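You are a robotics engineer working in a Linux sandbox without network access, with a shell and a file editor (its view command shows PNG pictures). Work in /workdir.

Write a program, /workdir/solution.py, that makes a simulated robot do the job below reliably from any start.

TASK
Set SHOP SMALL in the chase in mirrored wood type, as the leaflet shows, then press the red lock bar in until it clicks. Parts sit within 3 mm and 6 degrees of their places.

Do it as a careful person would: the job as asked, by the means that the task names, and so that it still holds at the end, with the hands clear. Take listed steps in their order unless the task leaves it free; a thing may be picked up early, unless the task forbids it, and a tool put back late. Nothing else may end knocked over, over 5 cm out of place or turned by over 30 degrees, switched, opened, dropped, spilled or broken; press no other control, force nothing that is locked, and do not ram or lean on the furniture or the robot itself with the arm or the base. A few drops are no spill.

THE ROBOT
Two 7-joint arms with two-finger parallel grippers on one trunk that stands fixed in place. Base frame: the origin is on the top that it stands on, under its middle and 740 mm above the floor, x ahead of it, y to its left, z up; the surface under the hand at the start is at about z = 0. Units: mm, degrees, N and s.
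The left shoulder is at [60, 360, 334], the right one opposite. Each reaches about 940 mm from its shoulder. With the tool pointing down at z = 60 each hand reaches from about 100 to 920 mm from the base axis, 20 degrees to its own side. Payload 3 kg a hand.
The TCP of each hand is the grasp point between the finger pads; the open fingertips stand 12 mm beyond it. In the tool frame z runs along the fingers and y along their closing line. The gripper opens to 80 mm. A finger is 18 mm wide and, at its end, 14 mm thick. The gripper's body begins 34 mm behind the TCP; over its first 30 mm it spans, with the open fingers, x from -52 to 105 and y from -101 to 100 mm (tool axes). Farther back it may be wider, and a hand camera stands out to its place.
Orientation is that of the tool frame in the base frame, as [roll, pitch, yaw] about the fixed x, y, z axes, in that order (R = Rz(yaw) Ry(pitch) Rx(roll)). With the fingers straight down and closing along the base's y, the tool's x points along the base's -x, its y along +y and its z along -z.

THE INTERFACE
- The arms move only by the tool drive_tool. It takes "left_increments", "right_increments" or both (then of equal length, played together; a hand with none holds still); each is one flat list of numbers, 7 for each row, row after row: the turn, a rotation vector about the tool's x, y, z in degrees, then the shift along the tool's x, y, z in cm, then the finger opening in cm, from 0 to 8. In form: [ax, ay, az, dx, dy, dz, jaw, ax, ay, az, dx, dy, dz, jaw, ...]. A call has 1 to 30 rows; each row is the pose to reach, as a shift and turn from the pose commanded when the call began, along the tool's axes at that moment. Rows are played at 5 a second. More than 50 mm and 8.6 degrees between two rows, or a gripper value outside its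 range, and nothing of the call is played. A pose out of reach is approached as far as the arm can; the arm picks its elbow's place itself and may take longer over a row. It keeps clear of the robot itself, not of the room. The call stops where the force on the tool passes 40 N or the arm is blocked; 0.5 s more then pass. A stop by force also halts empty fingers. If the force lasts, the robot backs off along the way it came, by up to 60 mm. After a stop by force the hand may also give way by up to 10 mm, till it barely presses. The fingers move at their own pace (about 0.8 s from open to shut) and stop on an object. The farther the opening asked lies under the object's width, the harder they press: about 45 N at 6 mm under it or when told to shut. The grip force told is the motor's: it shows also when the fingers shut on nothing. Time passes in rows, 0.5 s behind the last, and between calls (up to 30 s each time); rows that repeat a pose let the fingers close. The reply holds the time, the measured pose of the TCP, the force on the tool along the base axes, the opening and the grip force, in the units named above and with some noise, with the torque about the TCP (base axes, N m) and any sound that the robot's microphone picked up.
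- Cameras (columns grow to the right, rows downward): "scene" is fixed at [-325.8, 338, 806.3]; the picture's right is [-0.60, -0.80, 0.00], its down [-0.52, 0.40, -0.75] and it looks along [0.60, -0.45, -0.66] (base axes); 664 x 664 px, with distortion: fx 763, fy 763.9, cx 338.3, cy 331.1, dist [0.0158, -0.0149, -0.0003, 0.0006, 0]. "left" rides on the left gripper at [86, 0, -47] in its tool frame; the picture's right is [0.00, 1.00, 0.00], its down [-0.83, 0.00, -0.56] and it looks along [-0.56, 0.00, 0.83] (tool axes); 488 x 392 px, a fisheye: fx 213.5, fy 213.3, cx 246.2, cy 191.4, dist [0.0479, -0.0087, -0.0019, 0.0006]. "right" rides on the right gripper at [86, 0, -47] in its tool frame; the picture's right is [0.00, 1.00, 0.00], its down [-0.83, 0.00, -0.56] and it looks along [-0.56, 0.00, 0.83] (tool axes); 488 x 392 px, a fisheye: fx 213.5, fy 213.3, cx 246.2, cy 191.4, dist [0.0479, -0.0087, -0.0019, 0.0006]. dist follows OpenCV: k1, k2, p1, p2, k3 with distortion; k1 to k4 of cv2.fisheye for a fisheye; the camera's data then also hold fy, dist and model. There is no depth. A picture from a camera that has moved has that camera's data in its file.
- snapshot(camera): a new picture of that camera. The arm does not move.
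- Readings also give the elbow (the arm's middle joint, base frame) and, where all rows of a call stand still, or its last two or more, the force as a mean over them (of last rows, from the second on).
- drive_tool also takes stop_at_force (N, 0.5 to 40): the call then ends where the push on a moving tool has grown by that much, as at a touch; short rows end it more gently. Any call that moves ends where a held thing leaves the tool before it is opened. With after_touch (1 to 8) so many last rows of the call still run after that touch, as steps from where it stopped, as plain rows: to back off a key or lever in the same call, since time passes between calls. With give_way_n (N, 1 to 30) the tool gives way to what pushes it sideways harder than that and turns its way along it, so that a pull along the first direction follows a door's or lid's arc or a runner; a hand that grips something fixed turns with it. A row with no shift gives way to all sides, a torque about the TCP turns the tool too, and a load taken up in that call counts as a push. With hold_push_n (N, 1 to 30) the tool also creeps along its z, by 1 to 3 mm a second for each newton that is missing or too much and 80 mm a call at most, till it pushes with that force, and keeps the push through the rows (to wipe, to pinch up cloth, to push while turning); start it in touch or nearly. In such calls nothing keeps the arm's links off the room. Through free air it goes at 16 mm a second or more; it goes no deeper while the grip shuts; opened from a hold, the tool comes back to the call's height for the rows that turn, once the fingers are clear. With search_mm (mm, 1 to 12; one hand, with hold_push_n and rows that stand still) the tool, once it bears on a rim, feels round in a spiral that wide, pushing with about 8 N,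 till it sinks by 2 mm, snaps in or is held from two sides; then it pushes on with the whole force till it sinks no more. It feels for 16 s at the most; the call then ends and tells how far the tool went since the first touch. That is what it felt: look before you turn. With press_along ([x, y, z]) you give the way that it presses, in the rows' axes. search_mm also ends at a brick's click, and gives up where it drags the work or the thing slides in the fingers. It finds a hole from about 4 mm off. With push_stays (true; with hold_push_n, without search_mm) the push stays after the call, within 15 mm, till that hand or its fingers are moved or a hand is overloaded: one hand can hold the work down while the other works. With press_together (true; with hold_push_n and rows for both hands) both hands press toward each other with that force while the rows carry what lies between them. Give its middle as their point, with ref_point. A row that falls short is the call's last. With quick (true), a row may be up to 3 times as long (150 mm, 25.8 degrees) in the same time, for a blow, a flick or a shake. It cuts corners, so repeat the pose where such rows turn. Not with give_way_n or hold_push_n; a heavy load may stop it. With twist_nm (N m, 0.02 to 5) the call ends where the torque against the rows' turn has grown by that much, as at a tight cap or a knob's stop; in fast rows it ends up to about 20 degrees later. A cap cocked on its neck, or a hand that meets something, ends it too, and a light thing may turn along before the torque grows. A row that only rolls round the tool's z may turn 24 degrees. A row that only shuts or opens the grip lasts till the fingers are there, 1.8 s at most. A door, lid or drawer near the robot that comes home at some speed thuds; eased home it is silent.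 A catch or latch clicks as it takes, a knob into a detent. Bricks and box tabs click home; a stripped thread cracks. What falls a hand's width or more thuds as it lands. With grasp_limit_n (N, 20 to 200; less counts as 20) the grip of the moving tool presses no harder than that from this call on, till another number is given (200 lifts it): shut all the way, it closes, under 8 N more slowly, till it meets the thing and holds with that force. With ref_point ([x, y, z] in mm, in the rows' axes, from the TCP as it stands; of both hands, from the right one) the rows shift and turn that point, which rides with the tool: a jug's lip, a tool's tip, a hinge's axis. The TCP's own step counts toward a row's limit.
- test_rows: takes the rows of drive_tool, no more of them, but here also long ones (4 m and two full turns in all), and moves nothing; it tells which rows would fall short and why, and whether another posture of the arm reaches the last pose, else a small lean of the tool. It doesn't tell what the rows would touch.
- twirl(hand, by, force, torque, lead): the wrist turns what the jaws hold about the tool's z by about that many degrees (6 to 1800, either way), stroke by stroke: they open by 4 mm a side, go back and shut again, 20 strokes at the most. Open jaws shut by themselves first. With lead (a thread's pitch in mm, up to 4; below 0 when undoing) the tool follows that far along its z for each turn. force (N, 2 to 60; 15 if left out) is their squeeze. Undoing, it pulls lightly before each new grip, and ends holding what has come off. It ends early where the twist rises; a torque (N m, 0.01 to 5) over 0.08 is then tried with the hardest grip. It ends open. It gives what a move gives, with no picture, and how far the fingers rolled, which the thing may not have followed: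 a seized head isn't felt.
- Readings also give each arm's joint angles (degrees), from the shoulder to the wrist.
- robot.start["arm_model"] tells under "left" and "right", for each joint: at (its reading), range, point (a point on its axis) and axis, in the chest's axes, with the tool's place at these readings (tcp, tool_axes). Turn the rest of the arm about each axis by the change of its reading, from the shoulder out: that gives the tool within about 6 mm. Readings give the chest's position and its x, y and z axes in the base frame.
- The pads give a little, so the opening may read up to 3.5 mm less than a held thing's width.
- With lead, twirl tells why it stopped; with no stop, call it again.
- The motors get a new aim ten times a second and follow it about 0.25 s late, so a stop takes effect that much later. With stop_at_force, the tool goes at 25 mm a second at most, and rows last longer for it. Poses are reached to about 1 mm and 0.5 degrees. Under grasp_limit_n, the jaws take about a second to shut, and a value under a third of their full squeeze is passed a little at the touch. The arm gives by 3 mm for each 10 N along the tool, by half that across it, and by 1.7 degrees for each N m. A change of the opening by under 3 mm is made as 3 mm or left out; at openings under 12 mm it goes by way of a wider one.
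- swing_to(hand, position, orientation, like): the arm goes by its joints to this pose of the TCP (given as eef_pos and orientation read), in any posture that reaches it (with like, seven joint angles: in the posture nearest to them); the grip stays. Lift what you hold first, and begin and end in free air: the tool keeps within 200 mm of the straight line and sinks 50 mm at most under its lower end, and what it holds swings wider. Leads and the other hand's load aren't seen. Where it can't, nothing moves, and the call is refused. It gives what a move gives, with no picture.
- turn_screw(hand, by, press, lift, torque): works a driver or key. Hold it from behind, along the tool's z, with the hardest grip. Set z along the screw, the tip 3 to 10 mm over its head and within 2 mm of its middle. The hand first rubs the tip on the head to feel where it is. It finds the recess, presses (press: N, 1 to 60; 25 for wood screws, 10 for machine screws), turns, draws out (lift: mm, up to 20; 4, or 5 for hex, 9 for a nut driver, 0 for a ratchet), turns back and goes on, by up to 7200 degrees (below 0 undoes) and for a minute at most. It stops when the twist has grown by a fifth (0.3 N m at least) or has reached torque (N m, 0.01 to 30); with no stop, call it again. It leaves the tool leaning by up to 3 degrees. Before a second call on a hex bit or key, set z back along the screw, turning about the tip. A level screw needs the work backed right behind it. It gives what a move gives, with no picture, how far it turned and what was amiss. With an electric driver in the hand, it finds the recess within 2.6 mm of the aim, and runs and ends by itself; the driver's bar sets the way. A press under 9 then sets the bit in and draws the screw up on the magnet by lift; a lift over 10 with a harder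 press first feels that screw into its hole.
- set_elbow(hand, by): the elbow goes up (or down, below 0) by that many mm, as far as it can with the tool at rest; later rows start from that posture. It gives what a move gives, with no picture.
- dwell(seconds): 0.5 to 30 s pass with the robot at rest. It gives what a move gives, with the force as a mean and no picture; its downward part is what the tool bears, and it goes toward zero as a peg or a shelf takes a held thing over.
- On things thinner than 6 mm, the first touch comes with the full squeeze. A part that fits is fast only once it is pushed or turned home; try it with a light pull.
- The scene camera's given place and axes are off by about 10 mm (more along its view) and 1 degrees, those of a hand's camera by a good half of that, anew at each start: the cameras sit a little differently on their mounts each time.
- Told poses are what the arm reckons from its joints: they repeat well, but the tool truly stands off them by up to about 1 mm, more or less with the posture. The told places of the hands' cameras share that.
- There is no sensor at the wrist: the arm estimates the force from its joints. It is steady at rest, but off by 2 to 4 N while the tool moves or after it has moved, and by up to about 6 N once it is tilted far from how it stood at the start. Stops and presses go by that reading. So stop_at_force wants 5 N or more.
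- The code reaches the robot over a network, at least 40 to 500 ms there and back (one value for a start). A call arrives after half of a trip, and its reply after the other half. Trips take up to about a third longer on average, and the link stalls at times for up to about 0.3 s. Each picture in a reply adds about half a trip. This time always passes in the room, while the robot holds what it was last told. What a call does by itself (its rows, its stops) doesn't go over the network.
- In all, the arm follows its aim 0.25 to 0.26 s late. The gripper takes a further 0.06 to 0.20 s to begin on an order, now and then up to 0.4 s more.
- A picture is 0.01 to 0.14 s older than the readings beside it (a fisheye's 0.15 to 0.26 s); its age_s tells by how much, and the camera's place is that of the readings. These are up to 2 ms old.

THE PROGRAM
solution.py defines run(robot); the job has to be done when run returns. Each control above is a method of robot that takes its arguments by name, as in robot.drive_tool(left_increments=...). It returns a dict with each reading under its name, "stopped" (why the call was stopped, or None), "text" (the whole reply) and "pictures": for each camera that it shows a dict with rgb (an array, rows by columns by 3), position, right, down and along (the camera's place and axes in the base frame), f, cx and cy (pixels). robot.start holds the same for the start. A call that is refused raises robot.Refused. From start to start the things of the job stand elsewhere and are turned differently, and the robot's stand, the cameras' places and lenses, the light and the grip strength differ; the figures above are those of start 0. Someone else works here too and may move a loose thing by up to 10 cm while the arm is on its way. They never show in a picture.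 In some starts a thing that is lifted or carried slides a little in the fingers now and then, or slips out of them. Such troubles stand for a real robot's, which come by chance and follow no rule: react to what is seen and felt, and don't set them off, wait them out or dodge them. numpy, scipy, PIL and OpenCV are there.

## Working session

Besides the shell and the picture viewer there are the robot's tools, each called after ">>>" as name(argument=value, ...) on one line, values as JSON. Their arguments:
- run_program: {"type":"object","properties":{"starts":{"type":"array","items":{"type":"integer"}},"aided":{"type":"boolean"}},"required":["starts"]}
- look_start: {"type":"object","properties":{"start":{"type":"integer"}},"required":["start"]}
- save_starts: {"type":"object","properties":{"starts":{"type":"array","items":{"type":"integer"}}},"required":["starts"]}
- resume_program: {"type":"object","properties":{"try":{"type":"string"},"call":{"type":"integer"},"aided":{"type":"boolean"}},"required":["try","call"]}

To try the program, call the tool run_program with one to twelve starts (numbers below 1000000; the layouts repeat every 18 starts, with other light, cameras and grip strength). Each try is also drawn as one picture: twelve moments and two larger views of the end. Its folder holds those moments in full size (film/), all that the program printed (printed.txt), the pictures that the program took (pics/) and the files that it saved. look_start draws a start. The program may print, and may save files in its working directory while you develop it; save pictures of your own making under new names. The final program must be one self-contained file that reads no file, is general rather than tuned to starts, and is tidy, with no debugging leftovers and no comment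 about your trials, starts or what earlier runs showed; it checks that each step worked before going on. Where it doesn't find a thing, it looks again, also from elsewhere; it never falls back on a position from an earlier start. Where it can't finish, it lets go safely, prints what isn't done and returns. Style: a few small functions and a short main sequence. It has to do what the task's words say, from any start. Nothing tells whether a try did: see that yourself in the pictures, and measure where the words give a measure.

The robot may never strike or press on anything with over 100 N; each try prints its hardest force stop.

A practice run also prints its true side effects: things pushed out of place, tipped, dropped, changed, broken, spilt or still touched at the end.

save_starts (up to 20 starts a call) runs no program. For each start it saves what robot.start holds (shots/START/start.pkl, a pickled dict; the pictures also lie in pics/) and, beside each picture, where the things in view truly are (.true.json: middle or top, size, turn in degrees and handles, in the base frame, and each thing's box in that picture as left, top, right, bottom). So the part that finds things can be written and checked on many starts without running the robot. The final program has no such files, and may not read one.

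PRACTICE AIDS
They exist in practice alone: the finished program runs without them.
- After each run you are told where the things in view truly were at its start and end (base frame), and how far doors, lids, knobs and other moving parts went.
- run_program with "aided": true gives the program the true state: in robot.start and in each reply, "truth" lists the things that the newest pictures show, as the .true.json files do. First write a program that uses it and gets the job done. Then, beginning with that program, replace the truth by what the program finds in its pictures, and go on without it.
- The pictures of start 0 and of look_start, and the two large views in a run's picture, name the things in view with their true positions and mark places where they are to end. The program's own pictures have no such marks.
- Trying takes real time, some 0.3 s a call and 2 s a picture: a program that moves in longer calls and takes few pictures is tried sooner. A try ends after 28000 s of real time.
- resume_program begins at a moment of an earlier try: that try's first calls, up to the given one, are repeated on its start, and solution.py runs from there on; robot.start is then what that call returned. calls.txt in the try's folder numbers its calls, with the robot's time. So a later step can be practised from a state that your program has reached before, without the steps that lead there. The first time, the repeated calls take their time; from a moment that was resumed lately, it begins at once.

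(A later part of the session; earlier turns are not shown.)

```bash
cd /workdir/dev; cat p4_job.py
```

```text
# ------------------------------------------------------------------ what is where

def slab(height):
    return box((-2000, -2000, -500), (2000, 2000, height))


def hand_at(x, y, z, heading):
    """A tool pose with the fingers down and the camera looking along a heading."""
    return pose(x, y, z, rz=heading) @ DOWN


# Hand poses from which the left camera looks over the bench; the right one's are their mirror images.
OVERVIEW = [(420, 250, 310, 0), (400, 220, 310, 180)]
SEARCH = [(450, 480, 200, 0), (380, 480, 200, 180), (330, 60, 200, 0), (300, 60, 220, 180), (400, 250, 200, 90),
          (400, 250, 200, -90), (160, 160, 290, 180), (-20, 90, 320, 180), (640, 330, 320, -90), (640, 330, 320, 90)]


class Bench:
    """The robot at its bench, and what it knows of the things there."""

    def __init__(self, robot):
        self.robot = robot
        self.arms = [Arm(robot, 'left'), Arm(robot, 'right')]
        self.chase = self.leaflet = None
        self.loose, self.set = [], []
        self.missed = {}    # where parts were last before they went missing
        self.failed = []    # arms and tool poses with which a grip went wrong

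    def other(self, arm):
        return self.arms[1 - self.arms.index(arm)]

    def tall(self, arm, parked=True):
        """What an arm has to keep clear of, with the other arm parked or as it stands."""
        other = self.other(arm)
        leaflet = [slab(275)] if self.leaflet is None else placed(self.leaflet, LEAFLET_BOXES, 8)
        return leaflet + placed(np.eye(4), MAST + other.boxes(PARK if parked else other.joints), 6)

    def low(self, but=None):
        """The bench, the chase and the parts, which the fingers have to keep clear of."""
        parts = [b for part in self.loose + self.set if part is not but for b in part.boxes(1.5)]
        return [slab(1.5)] + placed(self.chase, CHASE_WALLS + CHASE_PLATE, 1) + parts

    def travel(self, arm, joints, load=None):
        """Swing an arm to a posture above all parts, with the other arm out of its way."""
        other = self.other(arm)
        if not other.parked and joints is not PARK:
            self.travel(other, PARK)
        points = np.vstack([hand_points(round(arm.width)), *([] if load is None else [load])])
        floor = np.clip(arm.chain(np.array([arm.joints, joints]))[0][:, 2, 3].min() - 50, 32, 70)
        low = [slab(floor)] + [b for part in self.loose + self.set if part.middle[2] > 17 for b in part.boxes(3)]
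        for stop in arm.route(arm.joints, joints, points, self.tall(arm, parked=False), low):
            arm.swing(stop, 50 if load is None else 25)
        arm.parked = joints is PARK

    def hover(self, arm, tool):
        joints, cost = arm.postures(tool[None], self.tall(arm), 0)
        if np.isinf(cost[0]):
            raise Setback(f"the {arm.side} hand can't get there")
        self.travel(arm, joints[0])

    def snap(self, arm, jaw=None):
        arm.drive(jaw=jaw, rest=2 if jaw in (None, arm.jaw) else 5)
        other = self.other(arm)
        picture = self.robot.snapshot(camera=arm.side)['pictures'][arm.side]
        return View(picture, arm, MAST + arm.base + other.boxes(other.joints))

    def views(self, arm, tools):
        """Pictures from those of some tool poses that the arm can get to."""
        for tool in tools:
            try:
                self.hover(arm, tool)
            except Setback:
                continue
            yield self.snap(arm, 80)

    def sweep(self, spots):
        for arm in self.arms:
            yield from self.views(arm, [hand_at(x, arm.out * y, z, arm.out * turn) for x, y, z, turn in spots])

    def blinds(self):
        return placed(self.leaflet, LEAFLET_BOXES, 6) + placed(self.chase, [box((-85, -77, 0), (85, 77, RIM + 1))]) + \
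            [b for part in self.set for b in part.boxes(1)]

    def notice(self, view):
        """Bring the list of loose parts up to date with a view."""
        found, kept = find_parts(view, self.blinds()), []
        for old in self.loose:
            again = refit(old, view, placed(self.leaflet, LEAFLET_BOXES, 6))
            twins = [part for part in found if distance(part.middle[None], old.boxes(6)) < 0]
            found = [part for part in found if part not in twins]
            best = min(twins + [again] * bool(again.support > 0.5), key=lambda part: part.doubt, default=None)
            if old.doubt and best and best.doubt < max(old.doubt, 350):
                kept.append(best)
            elif not old.doubt or best or again.doubt - 400 * (1 - again.support) > 400:
                kept.append(old)
            else:
                self.missed[old.name] = old.middle
        self.loose = kept + found

    def survey(self):
        """Find the chase, the leaflet and the parts, and measure against the chase how the cameras sit."""
        for arm in self.arms:
            arm.drive([raised(arm.tool, max(0, 320 - arm.tool[2, 3]))], 80)
        views, further = list(self.sweep(OVERVIEW)), self.sweep([(x, y, 320, turn) for x, y, _, turn in SEARCH])
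        self.chase, self.leaflet = find_chase(views), find_leaflet(views)
        while self.chase is None or self.leaflet is None:
            views.append(next(further, None))
            if views[-1] is None:
                raise Setback("the chase or the leaflet can't be found")
            self.chase, self.leaflet = find_chase(views), find_leaflet(views)
        for arm in self.arms[::-1]:
            close = list(self.views(arm, [self.chase @ pose(rz=turn) @ hand_at(-15, 0, 120, 0) for turn in (0, 90, 180)]))
            self.chase = calibrate(arm, close + [view for view in views if view.arm is arm], self.chase)
            views += close
        self.leaflet = fit_leaflet(views, self.leaflet)[0]
        for view in views:
            self.notice(view)

    def views_round(self, place):
        """Pictures of a place from as many sides as an arm can get to, each from as near as it can."""
        for turn in (0, 90, 180, 270, 45, 135, 225, 315):
            tools = [pose(*place[:2], rz=turn) @ hand_at(-back, 0, z, 0) for back, z in ((0, 120), (60, 170), (140, 270))]
            arms = sorted(self.arms, key=lambda arm: arm.parked)
            yield from itertools.islice((view for arm in arms for view in self.views(arm, tools)), 1)

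    def search(self, name, place):
        """Look from all sides for a part near a place, however it lies; return it (None if not there) and the views."""
        views, self.missed[name] = list(itertools.islice(self.views_round(place), 4)), place
        blinds = placed(self.leaflet, LEAFLET_BOXES, 6) + placed(self.chase, CHASE_WALLS)
        part = find_lost(name, views, place, self.loose + self.set, blinds) if len(views) > 1 else None
        self.loose += [part] if part else []
        for view in views:
            self.notice(view)
        return part, views

    def looks(self, name):
        """Ever wider looks for a part: where it went missing, over the whole bench, and closely place by place."""
        last = self.missed.get(name, self.chase[:3, 3])
        if name in self.missed:
            yield self.search(name, last)
        for view in self.sweep(OVERVIEW + SEARCH):
            yield self.notice(view)
        places = [np.array((x, y)) for x in (100, 310, 520) for y in range(-525, 526, 210)]
        for place in sorted(places, key=lambda place: norm(place - last[:2])):
            yield self.search(name, place)

    def find(self, name):
        """A loose part of this name; the one nearest to the chase goes first."""
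        for _ in itertools.chain([None], self.looks(name)):
            parts = [part for part in self.loose if part.name == name]
            if parts:
                return min(parts, key=lambda part: norm(part.middle - self.chase[:3, 3]))
        raise Setback(f"the {name} can't be found")


# ------------------------------------------------------------------ choosing a grip

SPARE = 12    # how much wider than a part the fingers come down


@dataclass(eq=False)
class Grip:
    pose: np.ndarray       # of the tool in the part's frame, once the jaws are shut
    width: float
    cost: float = 0
    let_go: np.ndarray = None    # how it leaves the part on the bench, at the origin
    twist: float = 0       # the jaws may come down turned or shifted, and draw the part in as they shut
    shift: float = 0

    @property
    def opening(self):
        return round(self.width + SPARE + 2 * abs(self.shift) + abs(self.twist) / 2)

    def tool(self, T):
        """The tool's pose at a part in this pose, before the jaws shut."""
        tool = T @ self.pose
        return pose(*tool[:3, 3], rz=self.twist) @ pose(*-tool[:3, 3]) @ tool @ pose(y=self.shift)


@dataclass
class Move:
    """A way to carry a part, with the arm's postures above both ends."""
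    arm: Arm
    grip: Grip
    start: np.ndarray
    cost: float
    goal: np.ndarray = None
    end: np.ndarray = None
    sets: bool = False    # into the chase, rather than on to the bench


def setting_grips(kind):
    height, width = kind.grip
    return [Grip(pose(z=height, rz=turn) @ DOWN, width) for turn in (0, 180)]


@cache
def all_grips(kind):
    """Grips from all sides and at several depths, with enough of the pads on the part."""
    onto, pad = [pose(rz=90), np.eye(4), pose(rx=90)], np.array([(x, 0, z) for x in range(-8, 9, 2) for z in range(-8, 12, 2)])
    grips = [Grip(pose(*point) @ onto[axis] @ pose(ry=lean) @ pose(z=back, rz=turn) @ DOWN, width,
                  back / 10 + 0.6 * any(point[:2]))
             for point, axis, width in kind.holds for lean in np.arange(0, 360, 7.5) for turn in (0, 180)
             for back in (0, 4, 7, 10, 14, 18)]
    return [g for g in grips if distance(carried(g.pose, hand_points(g.width + 3)), kind.boxes).min() > 0.5
            and (distance(carried(g.pose, pad), kind.boxes) < 0).mean() > 0.15]


def strain(grip, T):
    """The cost of the hand's lean at a part that lies on the bench in this pose; inf if the hand can't be there."""
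    tool = T @ grip.pose
    free = tool[2, 2] < -0.49 and abs(tool[2, 1]) < 0.2 and carried(tool, hand_points(grip.opening))[:, 2].min() > 1.5
    return (np.degrees(np.arccos(min(1, -tool[2, 2]))) / 35) ** 2 if free else np.inf


@cache
def laying_grips(kind, before, after):
    """Grips that take a part from one rest to another, the easiest first.

    As the hand can't lean far, a rolled part may be let go a little tipped, so that it settles by itself.
    """
    lying, flat, rated = kind.resting(RESTS[before]), kind.resting(RESTS[after]), []
    skin = carried(flat, kind.skin)
    for grip in [g for g in all_grips(kind) if strain(g, lying) < np.inf]:
        axis = (flat @ grip.pose)[:3, 1]
        foot = abs(skin[skin[:, 2] < 0.5] @ np.cross(axis, (0, 0, 1))).max()
        safe = 0.65 * np.degrees(np.arctan2(foot, skin[:, 2].max() / 2)) * (before != after)
        ends = [kind.resting(pose(0, 0, 0, *axis * tip) @ flat) for tip in (0, -12, 12, -22, 22) if abs(tip) <= safe]
        options = [replace(grip, let_go=T, cost=grip.cost + (carried(T, kind.skin)[:, 2].max() - skin[:, 2].max()) / 12)
                   for T in ends]
        rated.append(min(((g.cost + strain(g, lying) + strain(g, g.let_go), g) for g in options), key=lambda r: r[0]))
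    return [grip for rating, grip in sorted(rated, key=lambda r: r[0]) if rating < np.inf]


def sweeping(grips):
    """Grips for a part in a tight spot."""
    for grip, twist, shift in itertools.product(grips, (-30, -15, 0, 15, 30), (-24, -12, 0, 12, 24)):
        grip = replace(grip, cost=grip.cost + abs(twist) / 15 + abs(shift) / 12, twist=twist, shift=shift)
        if grip.opening <= 80:
            yield grip


def approaches(bench, arm, part, tools, grips):
    """For grips at tool poses: the postures above them and their costs (inf where the hand has no room)."""
    joints, costs, tall = np.zeros((len(tools), 7)), np.full(len(tools), np.inf), bench.tall(arm)
    obstacles = [b for b in tall + bench.low(but=part) if distance(tools[:, :3, 3], [b]).min(initial=np.inf) < 170]
    lean = np.degrees(np.arccos(np.clip(-tools[:, 2, 2], -1, 1)))
    openings, ease = np.array([g.opening for g in grips]), (lean / 35) ** 2 + [g.cost for g in grips]
    for opening in set(openings):
        mine = (lean < 61) & (abs(tools[:, 2, 1]) < 0.5) & (openings == opening)
        gap = arm.room(tools[mine], hand_points(opening), obstacles)
        costs[mine] = np.where(gap > 0, np.exp(-abs(gap) / 2) + ease[mine], np.inf)
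    costs[np.argsort(costs)[400:]] = np.inf
    free = np.isfinite(costs)
    if free.any():
        joints[free], effort = arm.postures(tools[free], tall)
        costs[free] += effort
    return joints, costs


def pickups(bench, part, grips):
    """The ways to take a part up with these grips, the easiest first."""
    moves, tools = [], np.array([g.tool(part.pose) for g in grips]).reshape(-1, 4, 4)
    for arm in bench.arms:
        for grip, tool, start, cost in zip(grips, tools, *approaches(bench, arm, part, tools, grips)):
            if np.isfinite(cost):
                failures = sum(arm is a and near(T, tool) for a, T in bench.failed)
                there = near(arm.tool, raised(tool))
                moves += [Move(arm, grip, start, cost + 0.4 * arm.parked + 4 * failures - 2 * there)] * (failures < 2)
    return sorted(moves, key=lambda move: move.cost)


def plan_setting(bench, part, goal):
    """The easiest move that takes a part straight to its goal in the chase; None if there is none."""
    moves = []
    goals = [goal, goal @ pose(rz=180)] if part.kind.either_way else [goal]
    for move in pickups(bench, part, setting_grips(part.kind)):
        ends, costs = move.arm.postures(np.array(goals) @ move.grip.pose, bench.tall(move.arm), LIFT - BED)
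        moves += [replace(move, goal=T, end=end, sets=True, cost=move.cost + cost + abs(end - move.start).max() / 400)
                  for T, end, cost in zip(goals, ends, costs) if np.isfinite(cost)]
    return min(moves, key=lambda move: move.cost, default=None)


def free_spots(bench, part):
    """A few places near the chase with room for a part and the fingers, the roomiest first."""
    spots = carried(bench.chase, np.array([(x, y, 3.0) for x in range(-360, 361, 30) for y in range(-210, 31, 30)]))
    tall = placed(bench.leaflet, LEAFLET_BOXES) + MAST + [b for arm in bench.arms for b in arm.base]
    room = np.minimum(distance(spots, bench.low()[1:]) - part.kind.size.max() / 2, distance(spots, tall) - 110)
    chosen = []
    for i in np.argsort(-room):
        if room[i] > 12 and len(chosen) < 5 and all(norm(spots[i] - spot) > 100 for spot in chosen):
            chosen.append(spots[i])
    return [pose(x, y) for x, y, _ in chosen]


def plan_laying(bench, part, goal):
    """A move that lays a part out on the bench: a roll nearer to upright if that is easy, else in a handier place."""
    kind, rest, found = part.kind, rest_of(part.pose), []
    rolls = min(2, len(kind.next_rests(rest)))
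    spots = np.array([spot @ turn for spot in free_spots(bench, part) for turn in headings(45)]).reshape(-1, 4, 4)

    def reach(arm, grip, T):
        return approaches(bench, arm, part, spots @ T @ grip.pose, [Grip(grip.pose, grip.width)] * len(spots))

    aims = [(after, laying_grips(kind, rest, after)) for after in [*kind.next_rests(rest), rest]]
    for after, grips in aims + [(rest, sweeping(aims[-1][1]))]:
        grips = list(grips)
        flat, extra = kind.resting(RESTS[after]), 4 * rolls * (after == rest)
        later = [g for last in kind.next_rests(after) for g in laying_grips(kind, after, last)[:4]] or setting_grips(kind)
        onward = np.min([reach(arm, grip, flat)[1] for arm in bench.arms for grip in later], axis=0)
        moves = []
        for move in pickups(bench, part, grips)[:8]:
            ends, costs = reach(move.arm, move.grip, move.grip.let_go)
            moves += [(spot @ flat, replace(move, goal=spot @ move.grip.let_go, end=end,
                                            cost=move.cost + cost + extra + abs(end - move.start).max() / 200))
                      for spot, end, cost in zip(spots, ends, costs + onward) if np.isfinite(cost)]
        good = (move for settled, move in sorted(moves, key=lambda m: m[1].cost)[:10]
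                if after or plan_setting(bench, Part(part.name, settled), goal))
        found += itertools.islice(good, 1)
        if any(move.cost < 5.5 + 2.5 * rolls + extra for move in found):
            break
    return min(found, key=lambda move: move.cost, default=None)
```

```bash
cd /workdir/dev; cat p5_main.py dbg.py x_job.py ed.py lib.py
```

```text
# ------------------------------------------------------------------ handling

def line_up(bench, name, goal, sets):
    """Hover over a part until a fresh picture bears out the plan for it; return the part and the move."""
    move = None
    for looks in range(10):
        part = bench.find(name)
        if looks < 3 or not hovers(move, part):
            move = sets and plan_setting(bench, part, goal) or plan_laying(bench, part, goal)
        if looks and hovers(move, part):
            return part, move
        if move is None:
            bench.loose.remove(part)
            bench.search(name, part.middle)
            continue
        try:
            bench.travel(move.arm, move.start)
        except Setback:
            bench.failed.append((move.arm, move.grip.tool(part.pose)))
        bench.notice(bench.snap(move.arm, 80))
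    raise Setback(f'there is no way to grip the {name}')


def hovers(move, part):
    return move and near(move.arm.tool, raised(move.grip.tool(part.pose)))


def holds(move):
    return -4 < move.arm.width - move.grip.width < (7 if move.grip.twist else 2.5)


def check_hold(part, move):
    if not holds(move):
        raise Setback(f'the {part.name} slipped out')


def take(bench, part, move):
    arm, tool = move.arm, move.grip.tool(part.pose)
    bench.loose.remove(part)
    arm.drive([pose(*30 * unit((0, 0, 1) - tool[2, 1] * tool[:3, 1])) @ tool], move.grip.opening, rest=2)
    if not arm.drive([tool], step=2.5, stop_at_force=8)['stopped']:
        arm.drive(jaw=0, rest=5)
    if not holds(move):
        release(arm, move.grip.opening)
        raise Setback(f"the {part.name} wasn't gripped")
    arm.drive([raised(tool)], step=12)
    check_hold(part, move)


def carry(bench, part, move, joints):
    bench.travel(move.arm, joints, carried(inv(move.grip.pose), part.kind.skin))


def in_hand(part, view, held):
    """How a part sits in the hand that took a view, starting from how it should."""
    model = Part(part.name, view.tool @ held).edges(view)
    if part.kind.colour == 'black':
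        body = part.kind.body(WOOD)
        model = np.vstack([model[model[:, 9] < 0], body[body[:, 2] < 19]])
    T, support = fit(model, [view], view.tool @ held, (2.5, 0.7, 2.5, 0.3, 3, 1), (8, 5, 3, 2, 2), pivot=view.tool)
    print('held', part.name, offset(inv(view.tool) @ T @ inv(held)), '%.2f' % support)  # DEBUG
    return inv(view.tool) @ T


def release(arm, width):
    arm.drive(jaw=width, rest=4)
    arm.drive([raised(arm.tool)], step=12)


def lay(bench, part, move, held):
    """Put a held part down on the bench."""
    move.arm.drive([raised(move.goal, -0.5) @ inv(held)], step=2.5, stop_at_force=8)
    check_hold(part, move)
    release(move.arm, move.grip.width + SPARE)
    laid = Part(part.name, Part(part.name, move.goal).flat, 400)
    if laid.tumbled:
        bench.search(laid.name, laid.middle)
    else:
        bench.loose.append(laid)


def locate_chase(bench, view, blinds=()):
    """The chase's pose as the arm that took the view has to reckon with it."""
    blinds = [*blinds, *[b for part in bench.set for b in part.boxes(1.5)]]
    T, support = fit(CHASE_EDGES, [view], bench.chase, (2, 2, 1, 0.3, 0.3, 0.5), blinds=blinds)
    return T if support > 0.5 else bench.chase


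def seat(bench, part, move, view, held, slot):
    """Lower a held part into the chase with room to spare, feel it home and let go of it."""
    arm = move.arm
    place = locate_chase(bench, view, placed(arm.tool @ held, part.kind.boxes, 2)) @ slot
    flip = inv(bench.chase @ slot) @ move.goal

    def go(x, y, z, turn=0, step=2.5, **touch):
        reply = arm.drive([place @ pose(x, y, z, rz=turn) @ flip @ inv(held)], step=step, **touch)
        check_hold(part, move)
        if touch: print('   ', np.array([x, y, z]), '->', (inv(place) @ arm.tool @ held)[:3, 3], reply[arm.side + '_contact_force'])  # DEBUG
        return (inv(place) @ arm.tool @ held)[:3, 3]

    def sink(x, y, z, turn=0, short_by=4):
        height = go(x, y, z, turn, stop_at_force=8)[2]
        if height > max(z, 0) + short_by:
            raise Setback(f'the {part.name} met something on its way in')
        return height

    if part.name == 'bar':
        go(0, 0, 26)
        sink(0, 0, -2, short_by=7)
    elif part.name == 'strip':
        go(0, 0, 16, 20, step=6)
        go(0, 0, max(2, sink(0, 0, 2, 20)))
        sink(0, 0, -2)
    else:
        y = -2 if slot[1, 3] > 0 else 0
        z = 13 if slot[0, 3] - part.kind.size[0] / 2 < 6 - HALF_WIDTH else 3    # over the rim for a row's last
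        go(-6, y, 28)
        sink(-6, y, z)
        x = go(3, y, z, step=0.7, stop_at_force=6)[0]
        if x < -1.5:
            x = go(3, y, z, step=0.7, stop_at_force=10)[0]
        z = sink(x, y, -2)
        if y:
            go(x, 0.7, z + 0.3)
    release(arm, move.grip.width + 4)
    bench.set.append(Part(part.name, bench.chase @ slot @ flip))


def let_go(arm):
    """Put down whatever a hand holds, and lift it clear."""
    with suppress(Setback):
        if arm.jaw == 0 and arm.width > 5:
            arm.drive([raised(arm.tool, 12 - arm.tool[2, 3])], step=2.5, stop_at_force=7)
            arm.drive(jaw=min(80, arm.width + 4), rest=4)
        if arm.tool[2, 3] < 100:
            arm.drive([raised(arm.tool, 100 - arm.tool[2, 3])], step=12)


def recover(bench, part, move):
    """After a setback: put the part back if it is still held, and see where it lies. Returns the views."""
    arm = move.arm
    bench.failed.append((arm, move.grip.tool(part.pose)))
    if arm.jaw == 0 and arm.width > 5:
        with suppress(Setback):
            arm.drive([raised(arm.tool)], step=12)
            carry(bench, part, move, move.start)
    let_go(arm)
    return bench.search(part.name, arm.tool[:3, 3])[1]


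def shift(bench, part, move, slot):
    """Carry a part into its slot or on to the bench; return the views that show the outcome."""
    try:
        take(bench, part, move)
        carry(bench, part, move, move.end)
        view = bench.snap(move.arm)
        check_hold(part, move)
        held = in_hand(part, view, inv(move.grip.pose))
        if move.sets:
            seat(bench, part, move, view, held, slot)
            return [bench.snap(move.arm, 80)]
        lay(bench, part, move, held)
        return []
    except Setback as setback:
        print('SETBACK', setback, bench.robot.n)  # DEBUG
        return recover(bench, part, move)


# ------------------------------------------------------------------ in the chase

def astray(bench, part, views, mm=3):
    """Whether the views that show a set part's place all fail to show it there, within mm and 6 degrees."""
    verdicts = []
    for view in views:
        top = part.middle + (0, 0, 12)
        if view.shows(top[None])[0] and norm(view.camera[:3, 3] - top) < 260:
            chase = locate_chase(bench, view)
            meant = Part(part.name, chase @ inv(bench.chase) @ part.pose)
            others = [b for other in bench.set if other is not part for b in other.boxes()] + placed(chase, CHASE_WALLS)
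            seen = refit(meant, view, others, (2, 2, 0.1, 0.3, 0.3, 3))
            verdicts.append(seen.support > 0.4 and near(seen.pose, meant.pose, mm, 6))
            if not verdicts[-1] or part is bench.set[-1]: print('set', part.name, offset(inv(meant.pose) @ seen.pose)[[0, 1, 5]], '%.2f' % seen.support, verdicts[-1])  # DEBUG
    return verdicts and not any(verdicts)


def review(bench, views, first):
    """Check the set parts from this number on. One that is well out of place is loose again, as are those after it."""
    for i, part in list(enumerate(bench.set))[first:]:
        if astray(bench, part, views):
            del bench.set[i]
            found, views = bench.search(part.name, part.middle)
            if found and norm(found.middle - part.middle) < 60:
                if distance(carried(found.pose, part.kind.skin), part.boxes()).max() > 5 or rest_of(found.pose):
                    bench.loose += bench.set[i:]
                    del bench.set[i:]
                    return
                bench.loose.remove(found)
            bench.set.insert(i, part)


def fill(bench, slots):
    """Set parts in their slots, in order, until all are seen to be there. Strays in the chase are cleared away first."""
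    first, opening = len(bench.set), [box((-HALF_WIDTH, -HALF_DEPTH, 0), (HALF_WIDTH, HALF_DEPTH, 99), bench.chase)]
    for _ in range(2 * len(slots) + 16):
        name, slot = slots[len(bench.set) - first]
        strays = [part.name for part in bench.loose if distance(carried(part.pose, part.kind.skin), opening).min() < 0]
        clear = strays in ([], [name])
        part, move = line_up(bench, name if clear else strays[-1], bench.chase @ slot, clear)
        review(bench, shift(bench, part, move, slot), first)
        if len(bench.set) == first + len(slots):
            return
    raise Setback(f"the {name} won't go in")


def hand_over_chase(bench, spot, opening):
    """Hover with the handier arm over a tool pose in the chase; return the arm, that pose and the chase."""
    options = [(arm, T, *arm.postures((bench.chase @ T)[None], bench.tall(arm), 45))
               for arm in bench.arms for T in (spot, spot @ pose(rz=180))]
    for arm, T, joints, cost in sorted(options, key=lambda o: o[3][0] + o[0].parked + abs(o[2] - o[0].joints).max() / 200):
        if np.isfinite(cost[0]):
            with suppress(Setback):
                bench.travel(arm, joints[0])
                return arm, T, locate_chase(bench, bench.snap(arm, opening))
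    raise Setback('no hand can get to the chase')


def push_up(bench, parts, gap, places, opening, tip):
    """Push parts across a gap, away from the lock bar's side, with the fingertips at a height."""
    edge = min(carried(inv(bench.chase) @ part.pose, part.kind.skin)[:, 1].min() for part in parts)
    homes = [pose(*bench.chase[:3, 1] * gap) @ part.pose for part in parts]
    for tolerance in (2.5, 3, 5):
        arm, tool, chase = hand_over_chase(bench, hand_at(0, edge - 9, tip + 12, 90), opening)
        for x in places:
            above, behind, home, back = (chase @ pose(x, y, z) @ tool
                                         for y, z in ((-4, 25), (-4, 0), (gap + 1.3, 0), (gap - 3, 0)))
            arm.drive([above])
            if not arm.drive([behind], step=2.5, stop_at_force=8)['stopped']:
                reply = arm.drive([home], step=2, rest=1)
                print('  pushed', offset(inv(home) @ arm.tool), reply[arm.side + '_contact_force'])  # DEBUG
                arm.drive([back], step=8)
            arm.drive([raised(arm.tool, 25)], step=8)
        arm.drive([raised(chase @ tool, 45)])
        for part, home in zip(parts, homes):
            part.pose = home
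        view = bench.snap(arm, 80)
        if not any(astray(bench, part, [view], tolerance) for part in parts):
            return
    raise Setback(f"the {parts[0].name} and its row won't go home")


def press_bar(bench):
    """Press on the lock bar's handle, harder each time, until it clicks; return a view of the chase."""
    arm, tool, chase = hand_over_chase(bench, hand_at(0, BAR_Y, BED + 36 + 12, 90), 0)
    for force in (15, 28, 37):
        arm.drive([raised(chase @ tool, 10)])
        arm.drive([raised(chase @ tool, -22)], step=1.5, stop_at_force=force)
        print('pressed', force, (arm.tool - chase @ tool)[2, 3], [a.clicked for a in bench.arms])  # DEBUG
        if any(arm.clicked for arm in bench.arms):
            arm.drive([raised(chase @ tool, 60)])
            return bench.snap(arm, 80)
    raise Setback("the lock bar won't click")


# ------------------------------------------------------------------ the job

FAR_Y, STRIP_Y, NEAR_Y, BAR_Y = 36.6, 10.6, -15.4, -47.0
STRIP_GAP, ROW_GAP = 30, 18.2    # how far short of their places these are let go, as a finger has to fit in behind


def row(names, y):
    """Names and slots, from the chase's right wall leftward."""
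    ends = HALF_WIDTH - np.cumsum([0] + [KINDS[name].size[0] for name in names])
    return [(name, pose((right + left) / 2, y, BED)) for name, right, left in zip(names, ends, ends[1:])]


def job(bench):
    bench.survey()
    print(len(bench.loose), '; '.join(show(p) for p in bench.loose))  # DEBUG
    fill(bench, row([*'SHOP', 'block'], FAR_Y) + [('strip', pose(0, STRIP_Y - STRIP_GAP, BED))])
    push_up(bench, bench.set[-1:], STRIP_GAP, [0], 80, BED + 3)
    fill(bench, row('SMALL', NEAR_Y - ROW_GAP))
    push_up(bench, bench.set[-5:], ROW_GAP, [39, -45, -9], 12, RIM + 1.5)
    fill(bench, [('bar', pose(0, BAR_Y, BED))])
    view = press_bar(bench)
    amiss = [part.name for part in bench.set if astray(bench, part, [view])]
    if amiss:
        raise Setback(f"the bar is locked, but not seen in their places are: {', '.join(amiss)}")


def run(robot):
    bench = Bench(robot)
    try:
        job(bench)
    except (Setback, robot.Refused) as trouble:
        print(f"Not done: {trouble}. In the chase: {' '.join(part.name for part in bench.set) or 'nothing'}.")
    for arm in bench.arms:
        let_go(arm)

# ---- debugging wrapper
import pickle, time, traceback, builtins
np.set_printoptions(suppress=True, precision=1, linewidth=170)
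LOG, CALLS = [], []
_dbg = open('dbg.txt', 'w')
say = builtins.print
def print(*a):
    say(*a, file=_dbg, flush=True)
class Spy:
    def __init__(self, robot):
        self._r = robot; self.start = robot.start; self.Refused = robot.Refused; self.n = 0; self.last = robot.start
    def __getattr__(self, k):
        f = getattr(self._r, k)
        def g(**kw):
            self.n += 1
            try: r = f(**kw)
            except self.Refused as x:
                self.n -= 1
                print('   #%d REFUSED' % self.n, k, x); raise
            if k == 'snapshot':
                self.truth = r.get('truth'); return r
            self.last = r
            CALLS.append((self.n, k, kw, {a: b for a, b in r.items() if a not in ('text', 'truth', 'pictures')}))
            stopped = r.get('stopped') or ''
            if (stopped and 'as was asked' not in stopped) or r.get('heard'): print('   #%d t=%.0f' % (self.n, r['t']), k, stopped[:90], r.get('heard'))
            return r
        return g
_View = View.__init__
def _vinit(self, picture, arm, blinds):
    _View(self, picture, arm, blinds)
    LOG.append(dict(picture=picture, side=arm.side, tool=arm.tool, width=arm.width, blinds=blinds, mount=arm.mount, n=arm.robot.n, truth=arm.robot.truth))
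    self.index = len(LOG) - 1
View.__init__ = _vinit
def show(p): return '%s(%.1f,%.1f,%.1f y%.1f r%.0f s%.2f)' % (p.name, *p.middle, heading(p.pose), p.doubt, p.support)
_take = take
def take(bench, part, move):
    print('#%d take' % bench.robot.n, show(part), move.arm.side, '%.1f' % move.cost, 'lean %.0f' % np.degrees(np.arccos(-(part.pose @ move.grip.pose)[2, 2].clip(-1, 1))), move.grip.twist, move.grip.shift, 'SET' if move.sets else 'LAY %d>%d %s' % (rest_of(part.pose), rest_of(move.goal), move.goal[:3, 3]), 'w%d' % move.grip.width)
    return _take(bench, part, move)
_search = Bench.search
def search(self, name, place):
    first = len(LOG); known = [(p.name, p.pose) for p in self.loose + self.set]
    part, views = _search(self, name, place)
    true = [(t['centre'], t['yaw'], t['tilt']) for v in LOG[first:first + 1] for t in v['truth'] or [] if (t['name'][-1].upper() == name or t['name'].endswith(' ' + name)) and norm(np.subtract(t['centre'][:2], place[:2])) < 200]
    print('#%d search' % self.robot.n, name, place, len(views), 'views from', first, part and show(part) + ' rest %d' % rest_of(part.pose), 'true', true)
    SEARCHES.append(dict(name=name, spot=place, views=list(range(first, len(LOG))), known=known))
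    return part, views
Bench.search = search
SEARCHES = []
def run(robot):
    robot = Spy(robot)
    bench = Bench(robot)
    try:
        job(bench); say('DONE')
    except Exception as e:
        print(traceback.format_exc()); say('FAILED', repr(e))
    for arm in bench.arms: let_go(arm)
    say('cpu %.0f' % time.process_time(), 'searches', len(SEARCHES), 'chase', bench.chase[:3, 3], '%.1f' % heading(bench.chase))
    pickle.dump(SEARCHES, open('drops.pkl', 'wb'))
    pickle.dump(dict(log=LOG, calls=CALLS, chase=bench.chase, leaflet=bench.leaflet, mounts={a.side: a.mount for a in bench.arms}, start={k: v for k, v in robot.start.items() if k != 'pictures'}), open('log.pkl', 'wb'))
def sub(f,a,b):
    s=open(f).read(); assert s.count(a)==1,(f,a,s.count(a)); open(f,'w').write(s.replace(a,b))
def cut(f,a,b,new):
    s=open(f).read(); i=s.index(a); j=s.index(b,i+1) if b else len(s); open(f,'w').write(s[:i]+new+s[j:])
import os
import pickle,time,sys,json,glob
exec(''.join(open(f'/workdir/dev/{f}.py').read() for f in ('p1_geometry','p2_vision','p3_arm','p4_job')))
np.set_printoptions(suppress=True,precision=1,linewidth=170)
def yaw(T): return np.degrees(np.arctan2(T[1, 0], T[0, 0]))
def show(p): return '%s(%.1f,%.1f,%.1f y%.1f r%.0f s%.2f)' % (p.name, *p.middle, yaw(p.pose), p.doubt, p.support)
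class FakeRobot:
    Refused=KeyError
def load(run):
    d=pickle.load(open(glob.glob(f'/workdir/runs/{run}/log.pkl')[0],'rb'))
    r=FakeRobot(); r.start=d['start']; b=Bench(r); b.chase,b.leaflet=d['chase'],d['leaflet']
    arms={a.side:a for a in b.arms}; V=[]
    for a in b.arms: a.mount=d['mounts'][a.side]
    for e in d['log']:
        a=arms[e['side']]; a.tool,a.width=e['tool'],e['width']; v=View(e['picture'],a,e['blinds']); v.n=e['n']; v.truth=e['truth']; v.width=e['width']; V.append(v)
    return b,V,d
def draw(view,im,P,col,k,r=10):
    for p in view.project(P):
        if abs(p).max()<2000: cv2.circle(im,(int((p[0]+.5)*k*16-8),int((p[1]+.5)*k*16-8)),r,col,-1,cv2.LINE_AA,4)
def big(view,k): return cv2.resize(view.lens['rgb'],None,fx=k,fy=k,interpolation=cv2.INTER_CUBIC)
def sheet(ims,name,cols=3):
    while len(ims)%cols: ims.append(np.zeros_like(ims[0]))
    cv2.imwrite(name,np.vstack([np.hstack(ims[i:i+cols]) for i in range(0,len(ims),cols)])[...,::-1])
def overlay(v,part,blinds=(),k=6,half=48):
    c=v.project(part.middle[None])[0].astype(int); x0,y0=np.clip(c-half,0,(488-2*half,392-2*half))
    im=cv2.resize(v.lens['rgb'][y0:y0+2*half,x0:x0+2*half],None,fx=k,fy=k,interpolation=cv2.INTER_CUBIC)
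    pts,pix,out=find_edges(v,part.edges(v),part.pose,2,blinds)
    pr=v.project(carried(part.pose,pts))
    for p,q,o in zip(pr,pix,out):
        ok=np.isfinite(q).all() and abs((p-q)@o)<.8
        P=tuple(((p-(x0,y0)+.5)*k).astype(int).tolist()); cv2.circle(im,P,2,(0,255,0) if ok else (255,0,0),-1)
        if np.isfinite(q).all() and not ok: cv2.line(im,P,tuple(((q-(x0,y0)+.5)*k).astype(int).tolist()),(255,255,0),1)
    cv2.putText(im,'%s %.2f'%(part.name,part.support),(5,20),0,.6,(255,255,255),2)
    return im
NAMES={'spacing block':'block','spacing strip':'strip','lock bar':'bar'}
def true_parts(things):
    out=[]
    for t in things or []:
        n=t['name']; n=n[-1].upper() if n.startswith('type letter') else NAMES.get(n)
        if n is None: continue
        T=pose(*t['centre'],rz=t['yaw'])
        if n=='bar' and t['tilt']>45: out.append(Part(n,pose(*t['centre'][:2],0,rz=t['yaw'])@KINDS[n].resting(pose(rx=90))))
        else: out.append(Part(n,pose(*t['centre'][:2],t['foot_top_z'][0],rz=t['yaw'])))
    return out
```

```bash
cd /workdir/dev; ./mk.sh p1_geometry.py p2_vision.py p3_arm.py p4_job.py p5_main.py dbg.py x_job.py
```

```text
built
```

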